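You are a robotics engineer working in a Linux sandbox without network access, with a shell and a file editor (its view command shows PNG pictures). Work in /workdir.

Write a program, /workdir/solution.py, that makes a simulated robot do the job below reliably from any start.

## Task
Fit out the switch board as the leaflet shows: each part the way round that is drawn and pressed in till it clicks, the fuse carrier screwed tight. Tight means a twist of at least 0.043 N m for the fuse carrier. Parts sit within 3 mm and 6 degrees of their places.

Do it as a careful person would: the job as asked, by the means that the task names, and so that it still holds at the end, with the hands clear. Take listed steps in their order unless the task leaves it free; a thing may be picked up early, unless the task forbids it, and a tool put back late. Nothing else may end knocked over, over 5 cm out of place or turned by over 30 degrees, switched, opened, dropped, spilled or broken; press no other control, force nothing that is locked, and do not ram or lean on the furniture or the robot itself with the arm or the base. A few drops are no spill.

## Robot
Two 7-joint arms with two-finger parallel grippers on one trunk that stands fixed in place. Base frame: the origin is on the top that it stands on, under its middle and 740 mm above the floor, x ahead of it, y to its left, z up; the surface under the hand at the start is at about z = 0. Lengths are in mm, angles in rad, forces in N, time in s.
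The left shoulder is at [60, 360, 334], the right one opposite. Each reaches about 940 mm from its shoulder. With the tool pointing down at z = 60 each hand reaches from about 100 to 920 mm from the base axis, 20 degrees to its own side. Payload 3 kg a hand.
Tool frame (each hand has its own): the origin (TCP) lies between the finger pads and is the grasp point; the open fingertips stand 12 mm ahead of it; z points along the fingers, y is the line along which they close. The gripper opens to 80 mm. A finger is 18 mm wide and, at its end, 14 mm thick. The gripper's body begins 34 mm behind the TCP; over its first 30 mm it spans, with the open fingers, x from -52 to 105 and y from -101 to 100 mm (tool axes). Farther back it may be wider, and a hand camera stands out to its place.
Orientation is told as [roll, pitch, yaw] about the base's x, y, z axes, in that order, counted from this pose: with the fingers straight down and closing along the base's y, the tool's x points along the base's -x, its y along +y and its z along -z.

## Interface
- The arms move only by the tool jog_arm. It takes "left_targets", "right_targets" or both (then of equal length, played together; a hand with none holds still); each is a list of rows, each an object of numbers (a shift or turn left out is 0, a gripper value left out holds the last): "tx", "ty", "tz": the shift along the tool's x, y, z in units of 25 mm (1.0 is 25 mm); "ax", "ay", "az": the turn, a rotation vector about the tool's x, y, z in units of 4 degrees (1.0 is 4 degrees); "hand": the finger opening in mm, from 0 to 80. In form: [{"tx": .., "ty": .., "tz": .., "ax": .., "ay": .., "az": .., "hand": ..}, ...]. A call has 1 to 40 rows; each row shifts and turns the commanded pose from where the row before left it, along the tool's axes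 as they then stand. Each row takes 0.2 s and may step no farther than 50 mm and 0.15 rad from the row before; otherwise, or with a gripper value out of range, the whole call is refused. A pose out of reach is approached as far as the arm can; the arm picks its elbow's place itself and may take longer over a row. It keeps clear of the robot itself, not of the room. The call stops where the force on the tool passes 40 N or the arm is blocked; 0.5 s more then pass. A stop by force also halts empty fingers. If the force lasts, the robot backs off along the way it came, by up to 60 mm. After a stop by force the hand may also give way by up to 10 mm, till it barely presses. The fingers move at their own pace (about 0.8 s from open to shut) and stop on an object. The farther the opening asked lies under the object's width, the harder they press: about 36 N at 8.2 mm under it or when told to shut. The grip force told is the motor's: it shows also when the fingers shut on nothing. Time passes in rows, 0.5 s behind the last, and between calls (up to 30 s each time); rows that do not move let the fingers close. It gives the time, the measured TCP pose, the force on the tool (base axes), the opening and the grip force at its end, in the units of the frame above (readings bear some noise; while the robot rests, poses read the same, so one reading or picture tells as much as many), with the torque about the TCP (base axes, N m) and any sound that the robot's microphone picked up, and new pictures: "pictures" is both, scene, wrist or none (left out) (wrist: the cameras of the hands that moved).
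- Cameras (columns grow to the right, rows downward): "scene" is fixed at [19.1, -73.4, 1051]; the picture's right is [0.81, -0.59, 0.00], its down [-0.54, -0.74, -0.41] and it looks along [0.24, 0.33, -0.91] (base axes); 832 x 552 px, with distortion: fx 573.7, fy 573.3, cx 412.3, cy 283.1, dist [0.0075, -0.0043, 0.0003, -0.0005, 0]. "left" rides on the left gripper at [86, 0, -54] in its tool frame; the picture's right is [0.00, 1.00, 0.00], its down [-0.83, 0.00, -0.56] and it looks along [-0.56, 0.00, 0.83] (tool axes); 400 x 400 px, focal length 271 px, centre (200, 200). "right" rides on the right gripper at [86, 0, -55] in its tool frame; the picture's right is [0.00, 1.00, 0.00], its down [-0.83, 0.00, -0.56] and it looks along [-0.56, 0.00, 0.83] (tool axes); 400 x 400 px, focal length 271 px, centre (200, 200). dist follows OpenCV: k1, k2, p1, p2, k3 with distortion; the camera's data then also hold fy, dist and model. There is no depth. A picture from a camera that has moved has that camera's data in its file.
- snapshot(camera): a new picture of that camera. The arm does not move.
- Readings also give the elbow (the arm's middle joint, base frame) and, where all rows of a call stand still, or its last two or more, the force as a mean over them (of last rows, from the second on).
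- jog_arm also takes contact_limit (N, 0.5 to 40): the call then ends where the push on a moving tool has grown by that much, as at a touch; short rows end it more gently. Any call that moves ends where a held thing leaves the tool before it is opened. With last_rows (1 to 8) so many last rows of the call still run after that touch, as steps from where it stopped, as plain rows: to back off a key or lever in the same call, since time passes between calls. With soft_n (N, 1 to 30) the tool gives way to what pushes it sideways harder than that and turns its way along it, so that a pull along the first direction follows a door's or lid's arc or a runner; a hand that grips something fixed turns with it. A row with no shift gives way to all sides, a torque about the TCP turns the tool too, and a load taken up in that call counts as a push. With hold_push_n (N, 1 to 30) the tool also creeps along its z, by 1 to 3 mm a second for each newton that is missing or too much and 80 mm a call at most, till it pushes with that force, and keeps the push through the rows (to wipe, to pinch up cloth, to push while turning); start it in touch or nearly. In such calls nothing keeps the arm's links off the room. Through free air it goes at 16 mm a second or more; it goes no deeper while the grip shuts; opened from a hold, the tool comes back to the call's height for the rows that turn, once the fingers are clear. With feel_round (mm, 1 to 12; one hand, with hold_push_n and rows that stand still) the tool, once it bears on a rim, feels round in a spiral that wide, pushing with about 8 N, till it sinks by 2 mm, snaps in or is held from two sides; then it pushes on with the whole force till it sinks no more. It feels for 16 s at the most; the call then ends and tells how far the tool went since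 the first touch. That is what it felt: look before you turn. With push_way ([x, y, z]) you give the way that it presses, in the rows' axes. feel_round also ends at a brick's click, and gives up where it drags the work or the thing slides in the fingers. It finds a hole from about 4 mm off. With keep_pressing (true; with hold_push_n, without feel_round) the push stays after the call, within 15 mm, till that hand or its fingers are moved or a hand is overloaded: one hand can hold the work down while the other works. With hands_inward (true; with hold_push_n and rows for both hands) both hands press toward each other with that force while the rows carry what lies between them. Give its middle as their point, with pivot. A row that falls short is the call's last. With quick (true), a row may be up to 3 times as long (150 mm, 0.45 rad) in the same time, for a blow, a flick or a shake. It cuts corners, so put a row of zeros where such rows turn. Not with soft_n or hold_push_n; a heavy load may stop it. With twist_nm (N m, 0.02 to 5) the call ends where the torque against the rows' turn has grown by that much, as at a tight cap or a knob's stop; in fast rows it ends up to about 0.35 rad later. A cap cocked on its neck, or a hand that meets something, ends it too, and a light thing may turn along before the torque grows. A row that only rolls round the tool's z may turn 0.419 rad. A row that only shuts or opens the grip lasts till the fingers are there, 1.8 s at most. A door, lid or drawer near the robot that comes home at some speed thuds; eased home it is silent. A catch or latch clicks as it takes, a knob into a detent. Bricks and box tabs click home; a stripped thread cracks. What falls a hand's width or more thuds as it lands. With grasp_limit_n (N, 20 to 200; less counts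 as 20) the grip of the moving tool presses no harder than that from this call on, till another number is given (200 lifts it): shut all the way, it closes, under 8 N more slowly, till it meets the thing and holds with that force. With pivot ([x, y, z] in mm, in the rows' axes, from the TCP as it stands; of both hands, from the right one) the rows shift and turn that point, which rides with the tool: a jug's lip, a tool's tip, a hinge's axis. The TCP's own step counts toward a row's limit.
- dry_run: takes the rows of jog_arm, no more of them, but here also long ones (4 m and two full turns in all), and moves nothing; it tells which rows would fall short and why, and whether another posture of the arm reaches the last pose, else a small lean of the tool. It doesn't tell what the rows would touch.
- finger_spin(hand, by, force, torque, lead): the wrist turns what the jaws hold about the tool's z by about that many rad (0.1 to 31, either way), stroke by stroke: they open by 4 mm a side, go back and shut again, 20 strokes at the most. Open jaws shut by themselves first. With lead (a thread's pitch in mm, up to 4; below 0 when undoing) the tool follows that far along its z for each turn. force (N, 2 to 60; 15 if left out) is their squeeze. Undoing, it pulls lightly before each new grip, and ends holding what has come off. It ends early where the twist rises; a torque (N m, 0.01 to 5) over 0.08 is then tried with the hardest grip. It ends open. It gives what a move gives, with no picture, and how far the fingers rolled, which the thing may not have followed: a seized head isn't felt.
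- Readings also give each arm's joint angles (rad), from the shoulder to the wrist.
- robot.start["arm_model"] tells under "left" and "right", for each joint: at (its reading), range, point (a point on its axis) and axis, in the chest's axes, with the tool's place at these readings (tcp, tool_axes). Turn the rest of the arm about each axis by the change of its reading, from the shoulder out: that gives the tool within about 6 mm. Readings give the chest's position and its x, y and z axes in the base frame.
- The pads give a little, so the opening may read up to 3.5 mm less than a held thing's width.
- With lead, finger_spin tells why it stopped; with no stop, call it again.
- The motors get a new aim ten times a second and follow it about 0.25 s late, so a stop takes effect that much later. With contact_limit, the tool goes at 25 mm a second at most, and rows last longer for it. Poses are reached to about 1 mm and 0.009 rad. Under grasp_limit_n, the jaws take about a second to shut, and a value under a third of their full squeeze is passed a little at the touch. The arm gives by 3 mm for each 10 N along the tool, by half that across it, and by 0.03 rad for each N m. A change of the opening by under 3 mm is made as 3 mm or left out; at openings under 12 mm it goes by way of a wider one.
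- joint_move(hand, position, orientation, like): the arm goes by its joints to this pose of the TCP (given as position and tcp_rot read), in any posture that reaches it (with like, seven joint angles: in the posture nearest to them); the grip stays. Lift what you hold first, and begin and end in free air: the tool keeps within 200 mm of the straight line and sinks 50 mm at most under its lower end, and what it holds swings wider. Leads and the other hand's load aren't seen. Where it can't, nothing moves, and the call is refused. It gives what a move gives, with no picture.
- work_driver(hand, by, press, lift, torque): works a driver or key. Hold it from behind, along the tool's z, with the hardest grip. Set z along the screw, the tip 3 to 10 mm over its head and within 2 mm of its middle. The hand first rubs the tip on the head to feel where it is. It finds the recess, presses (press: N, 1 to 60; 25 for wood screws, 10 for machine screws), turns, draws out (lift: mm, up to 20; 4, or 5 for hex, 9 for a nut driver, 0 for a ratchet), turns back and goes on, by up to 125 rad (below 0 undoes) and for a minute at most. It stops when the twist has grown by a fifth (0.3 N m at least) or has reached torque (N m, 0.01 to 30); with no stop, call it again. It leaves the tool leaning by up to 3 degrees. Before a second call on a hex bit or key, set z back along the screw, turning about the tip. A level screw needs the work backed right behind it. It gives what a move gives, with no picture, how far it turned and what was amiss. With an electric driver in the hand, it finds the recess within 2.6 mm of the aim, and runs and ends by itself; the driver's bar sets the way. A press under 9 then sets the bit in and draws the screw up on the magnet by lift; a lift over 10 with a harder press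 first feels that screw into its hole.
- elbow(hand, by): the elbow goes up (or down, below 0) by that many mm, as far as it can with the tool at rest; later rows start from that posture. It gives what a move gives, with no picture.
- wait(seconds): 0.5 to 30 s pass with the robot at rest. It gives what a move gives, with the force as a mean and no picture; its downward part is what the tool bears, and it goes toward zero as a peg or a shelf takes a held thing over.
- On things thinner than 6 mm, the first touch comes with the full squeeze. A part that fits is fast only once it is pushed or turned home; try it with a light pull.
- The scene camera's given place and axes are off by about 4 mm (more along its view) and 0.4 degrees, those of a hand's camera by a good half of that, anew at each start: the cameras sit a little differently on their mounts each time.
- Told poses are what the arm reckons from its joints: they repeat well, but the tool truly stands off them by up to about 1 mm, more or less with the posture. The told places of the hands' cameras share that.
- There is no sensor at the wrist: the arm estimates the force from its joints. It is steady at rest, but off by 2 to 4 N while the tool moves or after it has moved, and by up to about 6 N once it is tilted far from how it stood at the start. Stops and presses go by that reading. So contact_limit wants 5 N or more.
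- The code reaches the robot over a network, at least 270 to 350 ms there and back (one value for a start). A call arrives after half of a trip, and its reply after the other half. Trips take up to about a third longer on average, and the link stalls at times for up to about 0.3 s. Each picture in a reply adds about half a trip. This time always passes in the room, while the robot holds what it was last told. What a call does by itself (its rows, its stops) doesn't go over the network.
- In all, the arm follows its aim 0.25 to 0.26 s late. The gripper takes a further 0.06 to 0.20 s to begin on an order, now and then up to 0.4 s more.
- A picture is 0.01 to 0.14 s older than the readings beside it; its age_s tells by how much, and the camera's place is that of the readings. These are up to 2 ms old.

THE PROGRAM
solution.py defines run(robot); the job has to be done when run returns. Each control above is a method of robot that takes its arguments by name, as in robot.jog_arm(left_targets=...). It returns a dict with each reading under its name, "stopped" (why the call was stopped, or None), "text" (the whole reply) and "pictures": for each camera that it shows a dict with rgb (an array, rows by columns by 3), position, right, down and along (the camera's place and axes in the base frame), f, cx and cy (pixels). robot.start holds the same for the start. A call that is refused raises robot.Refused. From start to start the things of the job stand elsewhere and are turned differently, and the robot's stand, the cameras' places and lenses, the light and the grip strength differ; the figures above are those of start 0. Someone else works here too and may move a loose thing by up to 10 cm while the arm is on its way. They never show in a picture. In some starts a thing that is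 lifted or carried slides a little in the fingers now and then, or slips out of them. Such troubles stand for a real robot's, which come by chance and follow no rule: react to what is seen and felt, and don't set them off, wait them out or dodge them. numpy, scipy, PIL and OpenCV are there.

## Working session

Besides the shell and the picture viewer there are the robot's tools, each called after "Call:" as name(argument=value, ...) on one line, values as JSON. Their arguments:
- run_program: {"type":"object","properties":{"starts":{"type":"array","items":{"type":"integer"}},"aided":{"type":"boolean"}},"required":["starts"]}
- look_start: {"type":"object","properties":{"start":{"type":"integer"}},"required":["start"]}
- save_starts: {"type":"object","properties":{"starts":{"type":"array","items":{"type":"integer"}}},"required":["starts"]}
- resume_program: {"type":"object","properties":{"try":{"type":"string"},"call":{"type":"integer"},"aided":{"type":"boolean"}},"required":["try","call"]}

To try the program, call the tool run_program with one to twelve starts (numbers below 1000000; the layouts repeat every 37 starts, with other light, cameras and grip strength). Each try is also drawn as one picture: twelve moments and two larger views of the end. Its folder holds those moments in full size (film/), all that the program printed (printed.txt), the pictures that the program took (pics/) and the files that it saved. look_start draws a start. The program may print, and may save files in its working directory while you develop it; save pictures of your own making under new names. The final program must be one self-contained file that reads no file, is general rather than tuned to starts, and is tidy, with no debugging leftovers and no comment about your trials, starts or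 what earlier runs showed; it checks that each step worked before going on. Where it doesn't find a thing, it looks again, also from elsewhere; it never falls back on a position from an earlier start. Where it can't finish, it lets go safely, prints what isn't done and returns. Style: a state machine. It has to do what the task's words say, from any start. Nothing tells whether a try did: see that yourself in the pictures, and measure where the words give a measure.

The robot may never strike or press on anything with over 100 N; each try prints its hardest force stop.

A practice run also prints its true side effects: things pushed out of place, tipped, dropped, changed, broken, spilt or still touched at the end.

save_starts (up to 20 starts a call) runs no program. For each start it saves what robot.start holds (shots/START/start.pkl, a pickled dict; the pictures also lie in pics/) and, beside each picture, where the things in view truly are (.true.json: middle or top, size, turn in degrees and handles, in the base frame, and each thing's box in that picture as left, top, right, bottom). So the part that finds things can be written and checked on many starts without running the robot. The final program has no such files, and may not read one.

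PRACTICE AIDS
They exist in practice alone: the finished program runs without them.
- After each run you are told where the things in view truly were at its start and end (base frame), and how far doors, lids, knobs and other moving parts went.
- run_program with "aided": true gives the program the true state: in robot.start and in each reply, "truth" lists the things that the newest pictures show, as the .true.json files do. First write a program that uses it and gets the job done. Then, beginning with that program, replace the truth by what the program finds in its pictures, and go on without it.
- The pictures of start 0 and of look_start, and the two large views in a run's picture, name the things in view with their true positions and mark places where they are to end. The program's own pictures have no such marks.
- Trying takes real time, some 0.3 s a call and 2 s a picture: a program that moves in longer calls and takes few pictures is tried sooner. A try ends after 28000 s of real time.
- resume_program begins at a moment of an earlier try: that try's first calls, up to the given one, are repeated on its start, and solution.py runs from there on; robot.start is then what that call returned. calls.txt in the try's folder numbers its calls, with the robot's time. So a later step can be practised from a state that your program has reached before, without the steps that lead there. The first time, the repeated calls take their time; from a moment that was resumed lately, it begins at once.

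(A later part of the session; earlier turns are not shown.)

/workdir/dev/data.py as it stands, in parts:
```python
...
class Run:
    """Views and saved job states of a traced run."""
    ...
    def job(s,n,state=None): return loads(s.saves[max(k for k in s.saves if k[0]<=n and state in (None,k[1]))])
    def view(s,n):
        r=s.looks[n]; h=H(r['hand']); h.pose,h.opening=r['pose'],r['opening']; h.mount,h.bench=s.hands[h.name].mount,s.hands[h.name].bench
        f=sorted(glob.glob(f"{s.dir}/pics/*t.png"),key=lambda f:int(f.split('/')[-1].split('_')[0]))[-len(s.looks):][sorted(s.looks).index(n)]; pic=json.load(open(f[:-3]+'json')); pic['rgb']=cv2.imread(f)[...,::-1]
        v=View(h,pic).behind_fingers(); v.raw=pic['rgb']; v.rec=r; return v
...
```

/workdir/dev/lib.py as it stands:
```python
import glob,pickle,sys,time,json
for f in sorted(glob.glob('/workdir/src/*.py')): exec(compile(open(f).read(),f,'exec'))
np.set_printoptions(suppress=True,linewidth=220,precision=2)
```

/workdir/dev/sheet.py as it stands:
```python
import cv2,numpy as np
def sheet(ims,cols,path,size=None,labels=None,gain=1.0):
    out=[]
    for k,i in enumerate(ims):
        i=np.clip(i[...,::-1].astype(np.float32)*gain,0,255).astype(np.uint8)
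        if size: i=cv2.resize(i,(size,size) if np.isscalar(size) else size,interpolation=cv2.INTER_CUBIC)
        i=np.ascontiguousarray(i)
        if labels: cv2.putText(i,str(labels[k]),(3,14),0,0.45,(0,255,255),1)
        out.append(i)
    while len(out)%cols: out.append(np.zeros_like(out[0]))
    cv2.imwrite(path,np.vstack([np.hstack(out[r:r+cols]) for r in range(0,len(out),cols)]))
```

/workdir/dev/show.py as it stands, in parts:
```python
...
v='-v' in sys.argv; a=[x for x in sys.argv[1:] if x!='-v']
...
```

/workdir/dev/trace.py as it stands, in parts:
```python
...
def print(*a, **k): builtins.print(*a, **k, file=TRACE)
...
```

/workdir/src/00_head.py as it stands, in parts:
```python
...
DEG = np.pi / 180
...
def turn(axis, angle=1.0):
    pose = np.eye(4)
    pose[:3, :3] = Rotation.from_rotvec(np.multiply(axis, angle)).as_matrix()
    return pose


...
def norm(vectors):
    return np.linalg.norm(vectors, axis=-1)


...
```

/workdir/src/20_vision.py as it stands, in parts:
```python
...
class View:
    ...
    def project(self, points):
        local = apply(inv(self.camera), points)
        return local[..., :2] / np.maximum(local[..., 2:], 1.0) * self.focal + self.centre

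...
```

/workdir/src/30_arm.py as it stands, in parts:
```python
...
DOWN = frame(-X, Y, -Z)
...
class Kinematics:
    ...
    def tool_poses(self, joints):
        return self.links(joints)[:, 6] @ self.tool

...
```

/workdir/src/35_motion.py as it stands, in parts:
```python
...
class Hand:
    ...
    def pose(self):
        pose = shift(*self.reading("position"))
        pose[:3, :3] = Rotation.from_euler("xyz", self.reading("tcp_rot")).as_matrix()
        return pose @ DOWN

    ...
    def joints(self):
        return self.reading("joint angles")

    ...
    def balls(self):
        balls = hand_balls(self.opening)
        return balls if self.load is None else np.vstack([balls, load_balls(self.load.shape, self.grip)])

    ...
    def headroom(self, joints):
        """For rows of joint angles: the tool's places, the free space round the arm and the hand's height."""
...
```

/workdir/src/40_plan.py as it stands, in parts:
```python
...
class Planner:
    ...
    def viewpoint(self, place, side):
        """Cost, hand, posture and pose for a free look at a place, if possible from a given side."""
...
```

```bash
cd /workdir && for s in 48 49 50 51 52 53; do python3 dev/show.py 029_start$s | grep -v "Not done" | cut -c1-210 | head -44; done
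```

```text
== 029_start48
  Ri Su Fe Se Fe Se Fe In
#73  #73 follow back box False [0.49] [0. 0. 0.] 0.0 
#73 INSERT: the board is not where it was
  Re Lo In Ve:plat Fe Ha In Ve:swit Fe Ha In Ve:swit Fe Ha In Ve:swit Fe Ha In Ve:swit Fe Fe Se Fe In Ve:regu Fe In
#317  #317 POSTURE [ 0.77 0.11 0.23 2.51 -0.06 0.52 -3.41] [0.663, 0.003, 0.079, 2.58, -0.012, 0.56, -1.873]
#317  #317 joint_move stopped (right hand): the held thing left the tool; the commanded pose is now the measured {'heard': 'thud'} F [0.5, 1.7, -0.8] w 0.0
#317 INSERT: the socket slipped out of the fingers
  Re Lo Fe In Ve:sock Fe Se Fe Ha In Ve:swit Fe Ha In Ve:lamp Fe Se Fe
#479  #479 jog_arm stopped in row 5 (left hand): the held thing left the tool; the commanded pose is now the {} F [1.6, -0.4, -0.2] w 0.0
#479 FETCH: the fuse holder slipped out of the fingers
  Re Lo Fe Ha In Ve:hold Fe Ha In Ve:port Fe Ha In
#603  felt [-4.06 -0.36 11.79 0. -0.01 -0. ]
#603 INSERT: the fuse carrier did not enter its seat
  Re In Sc Ve:carr Fe Se Fe In Ve:knob Fi
#658 END #660 1370s fitted 13 cpu 78
== 029_start49
  Ri Su Fe Fe Fe Fe Fe Fe Fe Fe Fe Fe Fe Se Fe In Ve:plat Fe Ha In Ve:swit Fe Se Fe Ha In Ve:swit Fe
#219  #219 follow white switch False [0. 0.8 0. 0. ] [0. 0. 0.] 0.0 []
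#219 FETCH: the white switch is not where it was
  Re Lo
#228  #228 follow white switch False [0. 0.97 0. 0. ] [0. 0. 0.] 0.0 []
  Fe Se Fe Ha In Ve:swit Fe Se Fe Ha In Ve:swit Fe In Ve:regu Fe In
#383  pressed [-0.18 0.33 -0.39 -0. -0. 0. ]
  Ve:sock Fe Ha In
#427  #427 follow board False [0.48] [0. 0. 0.] 0.0 
#427 INSERT: the board is not where it was
  Re Lo In
#439  #439 follow board False [0.47] [0. 0. 0.] 0.0 
#439 INSERT: the board is not where it was
  Re Lo
#443  #443 POSTURE [ 1.03 -0.03 -0.01 2.72 0.12 0.1 -0.15] [0.735, -0.037, 0.288, 2.723, 0.171, 0.11, -0.192]
  In
#450  #450 follow board False [0.49] [0. 0. 0.] 0.0 
#450 INSERT: the board is not where it was
  Re Lo In
#463  #463 follow board False [0.48] [0. 0. 0.] 0.0 
#463 INSERT: the board is not where it was
  Re Lo In
#472 INSERT: the right arm has no free way
  Re In
#476  #476 follow board False [0.5] [0. 0. 0.] 0.0 
#476 INSERT: the board is not where it was
  Re Lo In Ve:swit Fe Se Fe Ha In Ve:lamp Fe Ha In Ve:hold Fe Se Fe Ha In Ve:port Fe Ha In Sc Ve:carr Fe In Ve:knob Fi
#727 END #728 1486s fitted 13 cpu 158
== 029_start50
  Ri Su Fe Se Fe Se Fe Se Fe Se Fe Se Fe Se Fe Se Fe Se Fe Se Fe In Ve:plat Fe Se Fe Ha In Ve:swit Fe Ha In Ve:swit Fe Ha In Ve:swit Fe Se Fe Ha In
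#364  #364 POSTURE [ 0.71 0.57 0.43 1.85 -0.32 0.78 -3.41] [0.496, 0.316, 0.358, 2.066, 0.391, 0.967, -2.155]
#364  #364 joint_move stopped (right hand): the held thing left the tool; the commanded pose is now the measured {'heard': 'thud'} F [-0.3, -0.6, 1.5] w 0.0
#364 INSERT: the white switch slipped out of the fingers
  Re Lo Fe Se Fe Ha In Ve:swit Fe Se Fe In Ve:regu Fe Se Fe In Ve:sock Fe Ha In Ve:swit Fe Ha In Ve:lamp Fe Se Fe Ha
#622  #622 POSTURE [ 1.63 0.35 -0.94 2.46 1.81 0.82 -2.38] [1.108, -0.108, -0.429, 2.639, 0.848, 0.264, -1.323]
#622  #622 joint_move stopped (left hand): the held thing left the tool; the commanded pose is now the measured {'heard': 'thud'} F [0.3, -1.7, 2.1] w 0.0
#622 HAND_OVER: the fuse holder slipped out of the fingers
  Re Lo Fe Se Fe Se
#662 CHOOSE: neither hand can bring the fuse holder to its seat
  Re Lo
#664 CHOOSE: neither hand can bring the fuse holder to its seat
  Re Lo
#675 CHOOSE: neither hand can bring the fuse holder to its seat
  Re Lo
#685 CHOOSE: neither hand can bring the fuse holder to its seat
  Re Su
#695 CHOOSE: neither hand can bring the fuse holder to its seat
  Re Lo
#719 CHOOSE: neither hand can bring the fuse holder to its seat
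  Re Lo
#728 CHOOSE: neither hand can bring the fuse holder to its seat
  Re Lo
#736 CHOOSE: neither hand can bring the fuse holder to its seat
  Re Lo
#744 CHOOSE: neither hand can bring the fuse holder to its seat
  Re Su
#754 CHOOSE: neither hand can bring the fuse holder to its seat
  Re Lo
#776 CHOOSE: neither hand can bring the fuse holder to its seat
  Re Lo
#786 CHOOSE: neither hand can bring the fuse holder to its seat
  Re Lo
#794 CHOOSE: neither hand can bring the fuse holder to its seat
  Re Lo
#804 CHOOSE: neither hand can bring the fuse holder to its seat
  Re Fi
#814 END #815 1706s fitted 9 cpu 178
== 029_start51
  Ri Su Fe
#35  #35 follow grid plate False [0.05] [0. 0. 0.] 0.0 []
#35 FETCH: the grid plate is not where it was
  Re Lo
#42  #42 follow grid plate False [0.09] [0. 0. 0.] 0.0 []
  Fe In Ve:plat Fe Se Fe Ha In Ve:swit Fe Se Fe Ha In Ve:swit Fe Se Fe Ha In Ve:swit Fe Se Fe Ha In Ve:swit Fe Se Fe In Ve:regu Fe In Ve:sock Fe Ha In Ve:swit Fe Ha In Ve:lamp Fe Ha In Ve:hold Fe Ha In Ve:port 
#593  #593 POSTURE [ 1.42 -0. -0.27 2.62 -0. 0.53 -0.94] [0.831, -0.003, 0.312, 2.618, 0.003, 0.529, -0.942]
  Ve:knob Fi
#607 END #608 1239s fitted 13 cpu 74
== 029_start52
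  Ri Su Fe Se
#37  #37 POSTURE [ 1.06 0.21 -0. 2.57 0. 0.36 -1.5 ] [0.562, 0.419, 0.028, 2.213, -0.023, 0.51, -0.897]
#37  #37 joint_move stopped (left hand): the held thing left the tool; the commanded pose is now the measured {} F [0.8, 0.7, -2.3] w 0.0
#37 SET_DOWN: the white switch slipped out of the fingers
  Re Lo Fe Se Fe
#67  #67 jog_arm stopped in row 4 (right hand): the held thing left the tool; the commanded pose is now the {} F [0.4, 2.3, -1.0] w 0.0
#67 FETCH: the back box slipped out of the fingers
  Re Lo Fe Se Fe In Ve:plat Fe Ha In Ve:swit Fe Ha In Ve:swit Fe Se Fe Ha In Ve:swit Fe Se Fe Ha In Ve:swit Fe In Ve:regu Fe In Ve:sock Fe
#375  #375 jog_arm stopped in row 4 (right hand): the held thing left the tool; the commanded pose is now the {} F [-0.3, 0.9, -1.0] w 0.0
#375 FETCH: the red switch slipped out of the fingers
  Re Lo Fe Ha In Ve:swit Fe Ha In Ve:lamp Fe In Ve:hold Fe Ha In
#517  pressed [-0.29 0.17 1.43 0. -0.01 -0. ]
  Ve:port Pr Ve:port Fe Ha In
#581  felt [ 8.42 -3.91 -1.59 -0. -0.02 -0.01]
  Sc Ve:carr Fe Fe In
#607  #607 POSTURE [ 0.52 -0.01 0.21 2.63 0. 0.51 -1.4 ] [0.216, 0.014, 0.278, 2.674, -0.017, 0.45, -1.068]
#607  #607 joint_move stopped (left hand): the held thing left the tool; the commanded pose is now the measured {'heard': 'thud'} F [-0.3, 0.0, -1.0] w 0.0
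#607 INSERT: the knob slipped out of the fingers
  Re Lo Fe Se Fe In
#647  felt [-0.66 1.16 8.34 0.01 0. -0.02]
#647 INSERT: the knob did not enter its seat
  Re In
#658  felt [-3.45 2.54 8.2 -0. -0.01 0.02]
#658 INSERT: the knob did not enter its seat
  Re In
#669  felt [-2.85 0.39 8.17 -0. -0.01 0.01]
#669 INSERT: the knob did not enter its seat
  Re In
#680  felt [-0.32 -0.82 8.07 -0. -0.01 0.02]
#680 INSERT: the knob did not enter its seat
  Re In
#691  felt [-1.33 -1.69 8.23 0. -0.01 0.01]
#691 INSERT: the knob did not enter its seat
  Re In
#702  felt [-1.33 0.99 7.95 -0. -0.01 0. ]
#702 INSERT: the knob did not enter its seat
  Re In
#713  felt [-2.22 0.76 7.77 -0.01 -0. 0.02]
#713 INSERT: the knob did not enter its seat
  Re In
#724  felt [-2.09 -0.24 7.66 -0. -0.01 -0.01]
#724 INSERT: the knob did not enter its seat
  Re In
== 029_start53
  Ri Su Fe Se Fe Se Fe Se Fe Se Fe Se Fe In Ve:plat Fe Ha In Ve:swit Fe Ha In Ve:swit Fe Se Fe Ha In Ve:swit Fe
#278  #278 jog_arm stopped in row 4 (right hand): the held thing left the tool; the commanded pose is now the {} F [-0.6, 2.1, -0.7] w 0.0
#278 FETCH: the white switch slipped out of the fingers
  Re Lo
#283  #283 POSTURE [ 0.59 -0.94 0.14 1.5 0.31 1.5 0.34] [1.897, -0.791, 0.113, 1.457, -0.787, 1.709, 0.993]
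#284  #284 POSTURE [ 0.5 -1.21 0.51 1.59 0.52 1.62 0.19] [0.883, -1.002, 0.627, 1.614, 0.12, 1.506, 0.452]
#285  #285 POSTURE [ 0.37 -1.28 0.88 1.6 0.65 1.34 0.41] [0.787, -0.73, 1.105, 1.628, -0.147, 1.196, 0.876]
  Fe
#288 FETCH: the right arm has no free way
  Re
#289  #289 jog_arm None {'right hand out of reach, approached as far as the arm can': 'row 1 (row 1: the arm would meet the other arm; short by 6.0 mm and 0.0 rad)'} F [-0.9, 
  Fe
#292  #292 POSTURE [-0.24 0.92 2.77 2.11 0.1 1.16 0.75] [1.381, -0.845, 0.267, 2.012, 1.059, 1.723, 0.082]
#293  #293 POSTURE [-0.36 1.33 2.71 2.27 0.18 1.52 0.3 ] [-0.955, 1.087, 2.812, 2.229, 0.562, 1.724, -0.12]
#294  #294 POSTURE [-0.42 1.29 2.46 2.13 -0.15 1.72 0.06] [-0.887, 0.963, 2.52, 2.128, 0.171, 1.726, -0.344]
#295  #295 POSTURE [-0.54 0.91 2.28 1.87 -0.29 1.6 -0.03] [-0.843, 0.667, 2.344, 1.871, -0.03, 1.562, -0.269]
  Se Fe Se Fe Se
#337 CHOOSE: neither hand can bring the white switch to its seat
  Re Lo
#341 CHOOSE: neither hand can bring the white switch to its seat
  Re Lo
#349 CHOOSE: neither hand can bring the white switch to its seat
  Re Su
#355 CHOOSE: neither hand can bring the white switch to its seat
  Re Lo
#379 CHOOSE: neither hand can bring the white switch to its seat
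  Re Lo
#389 CHOOSE: neither hand can bring the white switch to its seat
  Re Lo
#396 CHOOSE: neither hand can bring the white switch to its seat
  Re Lo
#404 CHOOSE: neither hand can bring the white switch to its seat
  Re Su
#411 CHOOSE: neither hand can bring the white switch to its seat
  Re Lo
#433 CHOOSE: neither hand can bring the white switch to its seat
  Re Lo
#444 CHOOSE: neither hand can bring the white switch to its seat
  Re Lo
#452 CHOOSE: neither hand can bring the white switch to its seat
  Re Lo
#458 CHOOSE: neither hand can bring the white switch to its seat
  Re Fi
```

```bash
cd /workdir && python3 dev/show.py 029_start50 620 666 -v | grep -vE "jog_arm|POSTURE" | cut -c1-170 | head -24; python3 dev/show.py 029_start53 276 340 -v | grep -vE "jog_arm|POSTURE" | cut -c1-170 | head -30; cat > /tmp/a.py <<'E'
exec(open('dev/data.py').read())
ims=[]
def crop(v,p,half=45):
    c=v.project(np.array([p]))[0]; s=200/half/ (271/norm(v.eye-p)); A=np.array([[s,0,200-c[0]*s],[0,s,200-c[1]*s]])
    return cv2.warpAffine(np.uint8(255*(np.clip(v.raw,0,255)/255)**.6),A,(400,400),flags=cv2.INTER_CUBIC)
for name,lo,hi,key in (('029_start50',622,662,'holder'),('029_start53',278,337,'white sw'),('029_start52',585,646,'knob')):
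    r=Run(name); k=0
    for n in sorted(r.looks):
        if lo<=n<=hi:
            T=[t for t in r.looks[n]['truth'] if key in t['name'] and (t['centre'][2]<40 or key=='knob')]
            if T:
                print(name,n,r.looks[n]['state'],[(t['centre'],t['yaw'],t['tilt']) for t in T])
                if r.looks[n]['state'] in('FETCH','INSERT') and (k<2 or key=='knob' and k<12): ims.append(crop(r.view(n),np.array(T[0]['centre']))); k+=1
sheet(ims[:16],4,'/tmp/a.png')
E
python3 /tmp/a.py
```

```text
== 029_start50
#620 1221s HAND_OVER fuse holder
 #622 joint_move stopped (left hand): the held thing left the tool; the commanded pose is now the measured {'heard': 'thud'} F [0.3, -1.7, 2.1] w 0.0
HAND_OVER: the fuse holder slipped out of the fingers
#622 1228s RECOVER fuse holder
#622 1228s LOOK_AROUND fuse holder
 things fuse stand 261,484; charging port 196,-80; knob 138,510; fuse carrier 204,138; board 309,231; fuse holder 315,-1 clutter 13
 way 1.9 charging port [197. -81. 11.] left SET_DOWN tilt 0 w 36.0 cpu 1.9
#629 1244s FETCH fuse holder
 #634 follow charging port True [ 0.83 -0.68 0.83] [ 1.35 0.34 -0.04] 0.4 []
 #636 follow charging port True [ 0.62 -0.53 0.62] [-0.63 -0.11 -0.14] 0.2 []
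#639 1270s SET_DOWN fuse holder
 #641 grip [0.88] [-2.03 -0.15 1.37] [-0.05 -1.69 -0.09]
 way 4.9 fuse carrier [205. 139. 8.] right SET_DOWN tilt 24 w 36.0 cpu 1.7
#645 1284s FETCH fuse holder
 #651 follow fuse carrier True [ 0.71 -0.7 0.7 0.64] [ 1. 0.59 -0.17] 0.7 []
#656 1308s SET_DOWN fuse holder
 #660 grip [0.86] [ 0.25 0.03 -0.63] [ 0.04 -0.19 0.21]
CHOOSE: neither hand can bring the fuse holder to its seat
#664 1328s RECOVER fuse holder
#664 1328s LOOK_AROUND fuse holder
 things fuse stand 261,484; knob 138,510; board 309,231; fuse holder 314,0; charging port 508,-111; fuse carrier 449,379 clutter 13
CHOOSE: neither hand can bring the fuse holder to its seat
== 029_start53
FETCH: the white switch slipped out of the fingers
#278 579s RECOVER white switch
#278 579s LOOK_AROUND white switch
 things board 378,322; fuse stand 262,584; charging port 165,155; pilot lamp 149,87; fuse holder 505,257; red switch 260,73; knob 234,468; fuse carrier 230,645; socket! 4
 way 2.1 pilot lamp [149. 87. 11.] right SET_DOWN tilt 0 w 48.0 cpu 2.0
#288 607s FETCH white switch
FETCH: the right arm has no free way
#288 607s RECOVER white switch
 way 2.3 pilot lamp [149. 87. 11.] right SET_DOWN tilt 0 w 48.0 cpu 2.0
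#289 626s FETCH white switch
 #298 follow pilot lamp True [ 0.67 -0.91 0.62 0.66] [ 0.2 -0.07 -0.45] 0.0 
 #300 follow pilot lamp True [ 0.74 -0.71 0.72 0.74] [ 0.04 -0.18 -0.09] 0.0 
#303 671s SET_DOWN white switch
 #307 grip [0.79] [-0.66 -0. 0.33] [ 0.14 0.44 -0.1 ]
 way 3.8 charging port [166. 156. 12.] right SET_DOWN tilt 0 w 36.0 cpu 2.0
#311 690s FETCH white switch
 #315 follow charging port True [ 0.75 -0.66 0.75] [ 0.52 -0.1 -0.55] 0.5 
 #317 follow charging port True [ 0.68 -0.49 0.68] [0.47 0. 0. ] 0.1 
#320 706s SET_DOWN white switch
 #323 grip [0.88] [-0.76 -0.67 0.79] [-0.23 -1.1 -0.1 ]
 way 1.5 red switch [260. 74. 11.] right SET_DOWN tilt 0 w 40.0 cpu 2.1
#327 720s FETCH white switch
 #330 follow red switch True [ 0.84 -0.7 0.84] [ 0.56 1.04 -0.36] 0.4 
 #332 follow red switch True [ 0.77 -0.4 0.76] [-0.27 -0.18 0.04] 0.3 
#335 737s SET_DOWN white switch
 #337 grip [0.81] [ 0.1 0.46 -0.06] [0.24 1.14 0.81]
CHOOSE: neither hand can bring the white switch to its seat
029_start53 281 LOOK_AROUND [([87.0, 117.0, 16.0], 105.0, 175)]
029_start53 288 LOOK_AROUND [([87.0, 117.0, 16.0], 105.0, 175)]
029_start53 298 FETCH [([87.0, 117.0, 16.0], 105.0, 175)]
029_start53 300 FETCH [([87.0, 117.0, 16.0], 105.0, 175)]
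029_start53 307 SET_DOWN [([87.0, 117.0, 16.0], 105.0, 175)]
029_start53 315 FETCH [([87.0, 117.0, 16.0], 105.0, 175)]
029_start53 317 FETCH [([87.0, 117.0, 16.0], 105.0, 175)]
029_start53 323 SET_DOWN [([87.0, 117.0, 16.0], 105.0, 175)]
029_start53 330 FETCH [([87.0, 117.0, 16.0], 105.0, 175)]
029_start53 332 FETCH [([87.0, 117.0, 16.0], 105.0, 175)]
029_start53 337 SET_DOWN [([87.0, 117.0, 16.0], 105.0, 175)]
029_start52 591 VERIFY [([513.0, 418.0, 8.0], -122.0, 0)]
029_start52 595 FETCH [([513.0, 418.0, 8.0], -122.0, 0)]
029_start52 597 FETCH [([513.0, 418.0, 8.0], -122.0, 0)]
029_start52 600 FETCH [([513.0, 418.0, 8.0], -122.0, 0)]
029_start52 602 FETCH [([513.0, 418.0, 8.0], -122.0, 0)]
029_start52 625 SET_DOWN [([374.0, 220.0, 75.0], 82.0, 180)]
029_start52 632 FETCH [([370.0, 202.0, 8.0], 82.0, 180)]
029_start52 634 FETCH [([370.0, 202.0, 8.0], 82.0, 180)]
029_start52 639 INSERT [([381.0, 71.0, 147.0], 48.0, 180)]
029_start52 641 INSERT [([382.0, 72.0, 104.0], 48.0, 178)]
```

View /tmp/a.png

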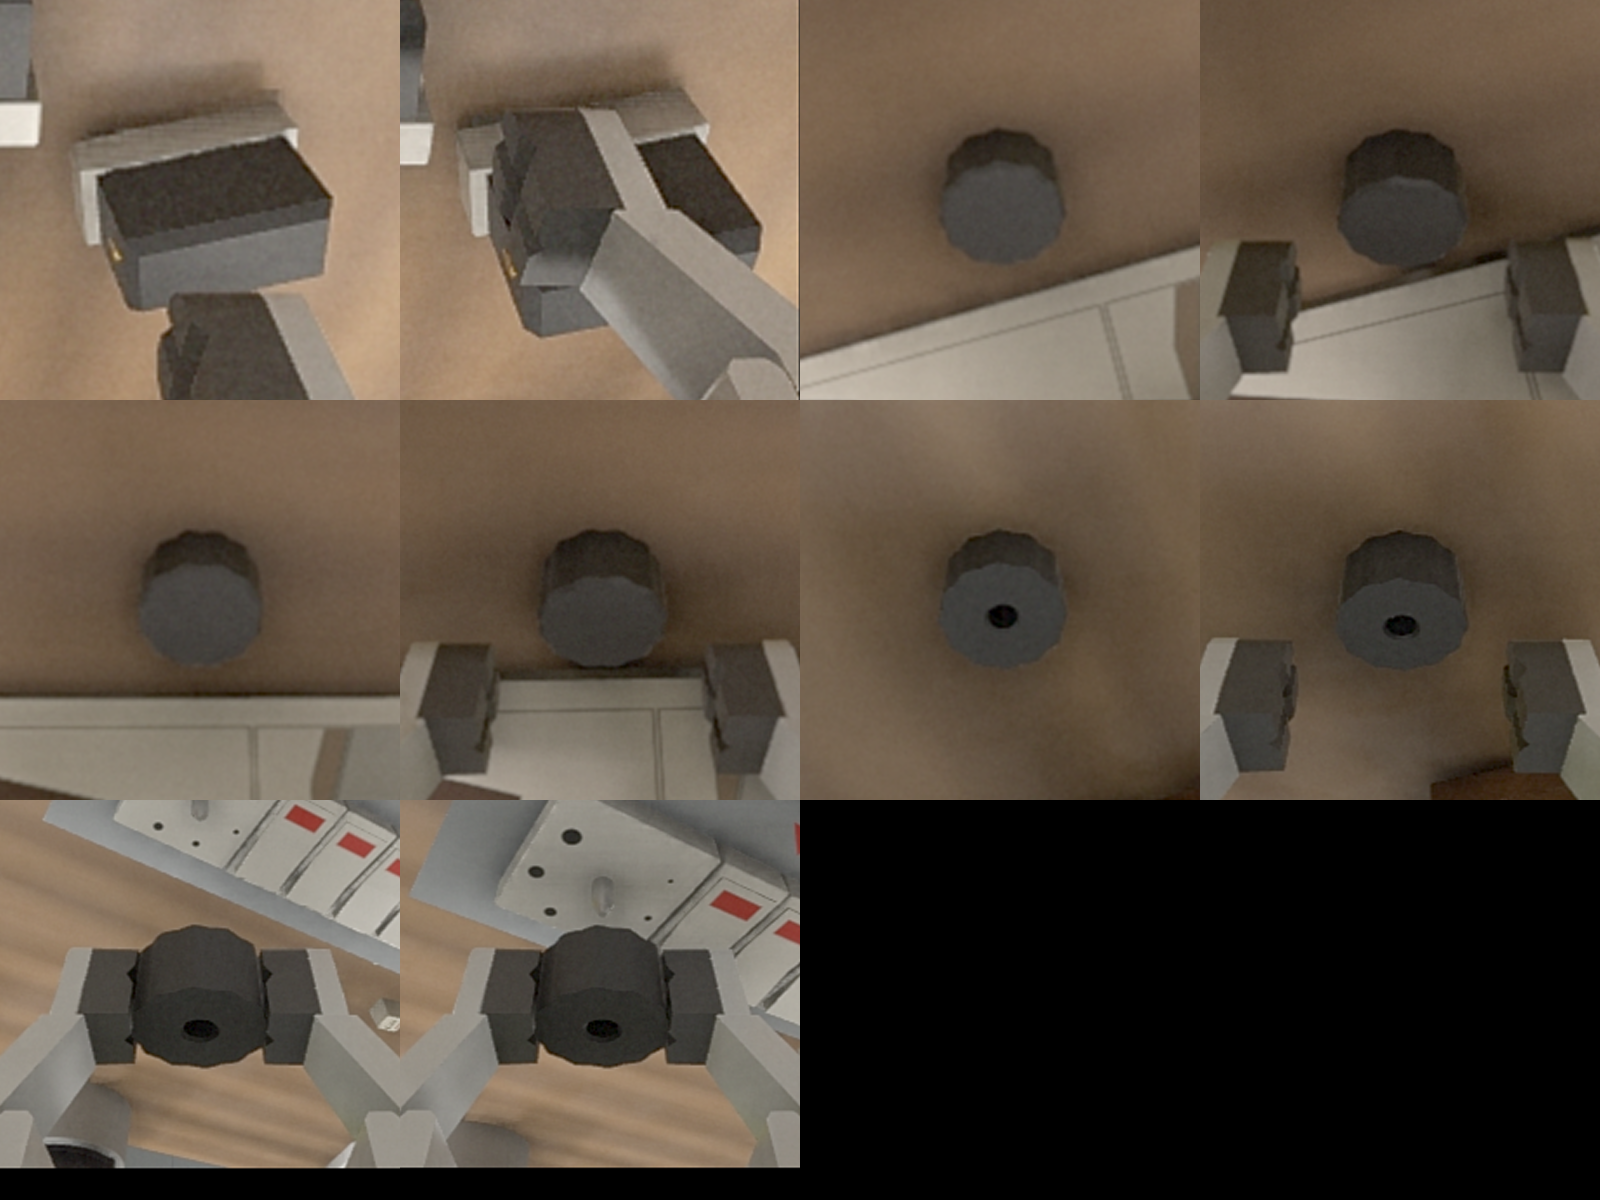

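```bash
cd /workdir
python3 dev/show.py 029_start49 26 75 -v | grep -E "way|follow" | cut -c1-150 | head -14; sed -n '278,296p' runs/029_start53/calls.txt | cut -c1-200; python3 dev/show.py 029_start53 288 290 -v | cut -c1-250; sed -n 60,94p src/30_arm.py
```

```text
 #30 follow fuse carrier True [ 0.58 -0.74 0.58 0.36] [ 0.12 0.02 -0.01] 0.9 
 #32 follow fuse carrier True [ 0.69 -0.26 0.69 1. ] [-14.84 2.63 0.02] 179.8 
 way 3.4 fuse carrier [454. 157. 8.] left SET_DOWN tilt 8 w 16.0 cpu 5.4
 #35 follow fuse carrier True [ 0.51 -0.61 0.48 0.56] [14.7 -2.45 -0.02] 179.8 
 way 2.8 fuse carrier [473. 154. 8.] left SET_DOWN tilt 8 w 16.0 cpu 5.5
 #38 follow fuse carrier True [ 0.62 -0.72 0.59 0.33] [ 0.15 -0.02 -0.01] 0.1 
 #40 follow fuse carrier True [ 0.67 -0.33 0.67 1. ] [-14.54 2.6 0.03] 179.6 
 way 3.4 fuse carrier [454. 157. 8.] left SET_DOWN tilt 8 w 16.0 cpu 5.9
 #43 follow fuse carrier True [ 0.52 -0.61 0.52 0.65] [14.42 -2.48 -0.01] 179.8 
 way 2.8 fuse carrier [473. 154. 8.] left SET_DOWN tilt 8 w 16.0 cpu 5.4
 #46 follow fuse carrier True [ 0.56 -0.74 0.56 0.35] [ 0.12 -0.11 0. ] 0.1 
 #48 follow fuse carrier True [ 0.67 -0.28 0.67 0.94] [-14.48 2.74 0.01] 180.0 
 way 3.5 fuse carrier [454. 157. 8.] left SET_DOWN tilt 8 w 16.0 cpu 5.6
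 #51 follow fuse carrier True [ 0.52 -0.62 0.52 0.62] [14.24 -2.6 -0.01] 179.8 
278 579.2 s jog_arm
279 582.3 s joint_move
280 586.7 s joint_move
281 587.0 s snapshot
282 593.2 s joint_move
283 598.1 s joint_move
284 600.8 s joint_move
285 602.6 s joint_move
286 605.4 s joint_move
287 607.0 s joint_move
288 607.4 s snapshot
289 625.6 s jog_arm
290 637.1 s joint_move
291 640.8 s joint_move
292 645.9 s joint_move
293 653.6 s joint_move
294 655.1 s joint_move
295 656.7 s joint_move
296 659.7 s joint_move
== 029_start53
#288 607s FETCH white switch
FETCH: the right arm has no free way
#288 607s RECOVER white switch
 #289 jog_arm None {'right hand out of reach, approached as far as the arm can': 'row 1 (row 1: the arm would meet the other arm; short by 6.0 mm and 0.0 rad)'} F [-0.9, 0.3, -0.7] w 0.0
 way 2.3 pilot lamp [149. 87. 11.] right SET_DOWN tilt 0 w 48.0 cpu 2.0
#289 626s FETCH white switch
    def __init__(self, model, chest):
        self.at = np.array(model["at"])
        self.low, self.high = np.array(model["range"]).T
        self.high[3] = min(self.high[3], FOLDED)
        self.axes = unit(np.array(model["axis"]) @ chest[:3, :3].T)
        self.points = apply(chest, model["point"])
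        self.tool = chest @ frame(*model["tool_axes"], model["tcp"])
        self.shoulder = self.points[0]
        shoulder, _, upper, elbow, wrist = self.points[:5]
        forearm = self.axes[4] * np.sign(self.axes[4] @ (elbow - wrist))
        balls = [(0, shoulder + s * 65 * self.axes[1], 66) for s in (-1, 1)]
        balls += [(1, shoulder + k * (upper - shoulder), 62) for k in (0.3, 0.55, 0.8)]
        balls += [(2, elbow + s * 50 * self.axes[3], 62) for s in (-1, 1)]
        balls += [(4, wrist + k * forearm, 58) for k in (360, 290, 220, 0)]
        balls += [(4, wrist + k * forearm + 70 * self.axes[5], 52) for k in (160, 80, 0)]
        self.ball_link, self.ball_centre, self.ball_radius = (np.array(column) for column in zip(*balls))

    def links(self, joints):
        """How each link has moved from the model's posture, for rows of joint angles."""
        moves = np.tile(np.eye(4), (len(joints), 7, 1, 1))
        for j in range(7):
            moves[:, j, :3, :3] = spun(self.axes[j], joints[:, j] - self.at[j])
            moves[:, j, :3, 3] = self.points[j] - moves[:, j, :3, :3] @ self.points[j]
            if j:
                moves[:, j] = moves[:, j - 1] @ moves[:, j]
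        return moves

    def tool_poses(self, joints):
        return self.links(joints)[:, 6] @ self.tool

    def balls(self, joints):
        moves = self.links(joints)[:, self.ball_link]
        return times(moves[..., :3, :3], self.ball_centre) + moves[..., :3, 3]

    def postures(self, poses):
```

```bash
cd /workdir && cat > /tmp/a.py <<'E'
exec(open('dev/data.py').read())
r=Run('029_start53')
for n in (281,288): print(n,r.looks[n]['hand'],r.looks[n]['pose'][:3,3],r.looks[n]['pose'][:3,2])
for n,st in ((278,'LOOK_AROUND'),(288,'FETCH'),(289,'FETCH')):
    j=r.job(n,st)
    for h in j.hands: print(n,h.name,h.joints,h.pose[:3,3],h.headroom(h.joints[None])[1], 'parked',h.parked)
j=r.job(278,'LOOK_AROUND'); place=j.setback.place*(1,1,0)
for yaw in (0,120,240):
    c,h,q,p=j.planner.viewpoint(place,turn(Z,(yaw+50*j.setbacks)*DEG)[:3,0]); print(c,h.name,q,p[:3,3])
h=j.hands[0]; print(h.name,h.arm.low,h.arm.high)
for q in ([0.59,-0.94,0.14,1.5,0.31,1.5,0.34],[0.5,-1.21,0.51,1.59,0.52,1.62,0.19],[0.37,-1.28,0.88,1.6,0.65,1.34,0.41],[-0.24,0.92,2.77,2.11,0.1,1.16,0.75],[-0.54,0.91,2.28,1.87,-0.29,1.6,-0.03]):
    q=np.array(q); print(q,h.arm.tool_poses(q[None])[0,:3,3]); print(np.c_[h.arm.balls(q[None])[0]].round().astype(int).tolist()[4:])
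E
python3 /tmp/a.py; grep -c POSTURE runs/02[6-9]*/trace.txt | tr '\n' ' '; grep -h -A1 POSTURE runs/02[6-8]*/trace.txt | grep -v '^--' | cut -c1-150 | grep POSTURE | head -20
```

```text
281 right [147.3 134.8 178.4] [-0.29 -0.17 -0.94]
288 right [ 35.4 135.6 178.7] [ 0.3  -0.18 -0.94]
278 right [0.35 0.64 0.94 2.38 0.02 0.61 1.12] [ 91.5 102.6  72.7] [36.84] parked [-0.21 -0.8   0.    2.47  0.    1.47  0.  ]
278 left [ 0.35 -1.23 -0.73  2.36 -0.71  1.83  0.8 ] [249.5 630.2 450. ] [118.37] parked [ 0.42 -1.28 -0.74  2.35 -0.74  1.88  0.85]
288 right [-0.07 -1.44  1.54  2.15  1.09  1.49  1.47] [ 35.4 135.6 178.7] [5.63] parked [-0.21 -0.8   0.    2.47  0.    1.47  0.  ]
288 left [ 0.35 -1.22 -0.73  2.36 -0.71  1.83  0.8 ] [249.7 630.1 450. ] [-3.42] parked [ 0.42 -1.28 -0.74  2.35 -0.74  1.88  0.85]
289 right [-0.07 -1.43  1.53  2.14  1.08  1.49  1.47] [ 33.2 136.6 184.8] [5.17] parked [-0.21 -0.8   0.    2.47  0.    1.47  0.  ]
289 left [ 0.35 -1.22 -0.73  2.36 -0.71  1.83  0.8 ] [249.4 630.2 450. ] [-4.34] parked [ 0.42 -1.28 -0.74  2.35 -0.74  1.88  0.85]
2.6839478136659296 right [ 1.13  0.22  0.19  2.19  0.25  1.   -2.5 ] [147.78 135.09 178.54]
3.7935519841694996 right [-0.07 -1.47  1.53  2.15  1.12  1.51  1.45] [ 35.22 135.09 178.54]
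3.192501435152363 right [ 1.6  -0.07 -0.29  2.62  0.61  0.58 -1.82] [147.78  70.11 178.54]
right [-2.86 -1.73 -2.86  0.1  -2.86 -0.58 -3.65] [2.86 1.73 2.86 2.81 2.86 3.12 2.08]
[ 0.59 -0.94  0.14  1.5   0.31  1.5   0.34] [  93.95 -167.78  930.33]
[[-110, -473, 483], [-87, -504, 592], [-149, -427, 581], [-167, -495, 651], [-142, -467, 709], [-117, -438, 768], [-38, -348, 953], [-152, -372, 822], [-123, -340, 889], [-94, -307, 957]]
[ 0.5  -1.21  0.51  1.59  0.52  1.62  0.19] [-149.63  -68.53  801.84]
[[-148, -473, 423], [-168, -488, 536], [-225, -420, 490], [-263, -476, 563], [-259, -435, 620], [-256, -394, 676], [-244, -266, 854], [-316, -333, 710], [-311, -286, 775], [-307, -239, 839]]
[ 0.37 -1.28  0.88  1.6   0.65  1.34  0.41] [-266.22   82.51  686.31]
[[-166, -447, 407], [-209, -430, 512], [-253, -379, 438], [-307, -412, 515], [-313, -357, 557], [-319, -301, 599], [-337, -126, 731], [-386, -238, 607], [-392, -175, 655], [-399, -111, 703]]
[-0.24  0.92  2.77  2.11  0.1   1.16  0.75] [-205.16 -117.04  704.86]
[[255, -408, 487], [288, -337, 572], [244, -422, 601], [282, -360, 669], [227, -324, 692], [171, -288, 714], [-3, -174, 786], [96, -316, 760], [33, -274, 786], [-31, -233, 812]]
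[-0.54  0.91  2.28  1.87 -0.29  1.6  -0.03] [171.87  54.69 591.98]
[[231, -463, 489], [315, -402, 541], [241, -433, 600], [329, -406, 639], [318, -340, 661], [307, -275, 682], [273, -68, 751], [235, -237, 726], [223, -162, 751], [211, -87, 776]]
runs/026_start1/trace.txt:1 runs/026_start2/trace.txt:0 runs/026_start3/trace.txt:1 runs/026_start5/trace.txt:0 runs/027_start37/trace.txt:1 runs/027_start41/trace.txt:0 runs/027_start43/trace.txt:0 runs/027_start44/trace.txt:2 runs/027_start46/trace.txt:0 runs/027_start47/trace.txt:0 runs/028_start44/trace.txt:0 runs/028_start46/trace.txt:0 runs/028_start47/trace.txt:0 runs/028_start48/trace.txt:0 runs/028_start49/trace.txt:0 runs/028_start50/trace.txt:0 runs/029_start48/trace.txt:1 runs/029_start49/trace.txt:1 runs/029_start50/trace.txt:2 runs/029_start51/trace.txt:1 runs/029_start52/trace.txt:2 runs/029_start53/trace.txt:7    #416 POSTURE [ 0.34  0.01  0.09  2.65 -0.    0.48  0.5 ] [0.812, 0.012, -0.384, 2.642, 0.012, 0.487, 0.489]
   #40 POSTURE [ 0.98 -0.02 -0.3   2.74 -0.    0.42 -0.84] [0.703, -0.023, -0.014, 2.744, 0.009, 0.421, -0.843]
   #60 POSTURE [ 0.63  0.02 -0.3   2.59 -0.57 -0.25 -1.12] [0.323, 0.016, 0.007, 2.595, -0.552, -0.243, -1.145]
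   #89 POSTURE [ 1.24  0.03 -0.17  2.62  0.    0.49 -0.51] [0.913, 0.035, 0.15, 2.615, -0.021, 0.492, -0.49]
   #220 POSTURE [ 0.08  0.   -0.1   2.76  0.    0.38 -0.2 ] [0.417, -0.002, -0.44, 2.763, -0.002, 0.377, -0.206]
```

```bash
cd /workdir && cat > /tmp/a.py <<'E'
exec(open('dev/data.py').read())
r=Run('029_start50'); ims=[]
for n in sorted(r.looks):
    if 622<=n<=629 or 664<n<676:
        print(n,[(t['name'],t['centre'],t['yaw'],t['tilt']) for t in r.looks[n]['truth'] if 'fuse' in t['name']],len(r.looks[n]['truth'])); ims.append(r.view(n).raw)
j=r.job(640); print([(t.kind,t.middle,t.pose[:3,2]) for t in j.room.things])
sheet(ims[:4],4,'/tmp/a.png')
E
python3 /tmp/a.py
```

```text
624 [] 0
627 [] 0
629 [] 0
667 [] 0
671 [] 0
675 [] 0
[('fuse stand', array([261.26, 484.56,  11.88]), array([ 0., -0.,  1.])), ('knob', array([138.71, 510.98,   7.94]), array([0., 0., 1.])), ('fuse carrier', array([204.84, 138.53,   8.07]), array([-0.22,  0.98,  0.  ])), ('board', array([309.5 , 231.23,  40.35]), array([ 0.  , -0.01,  1.  ])), ('fuse holder', array([315.6 ,  -1.4 ,  16.67]), array([ 0.,  0., -1.]))]
```

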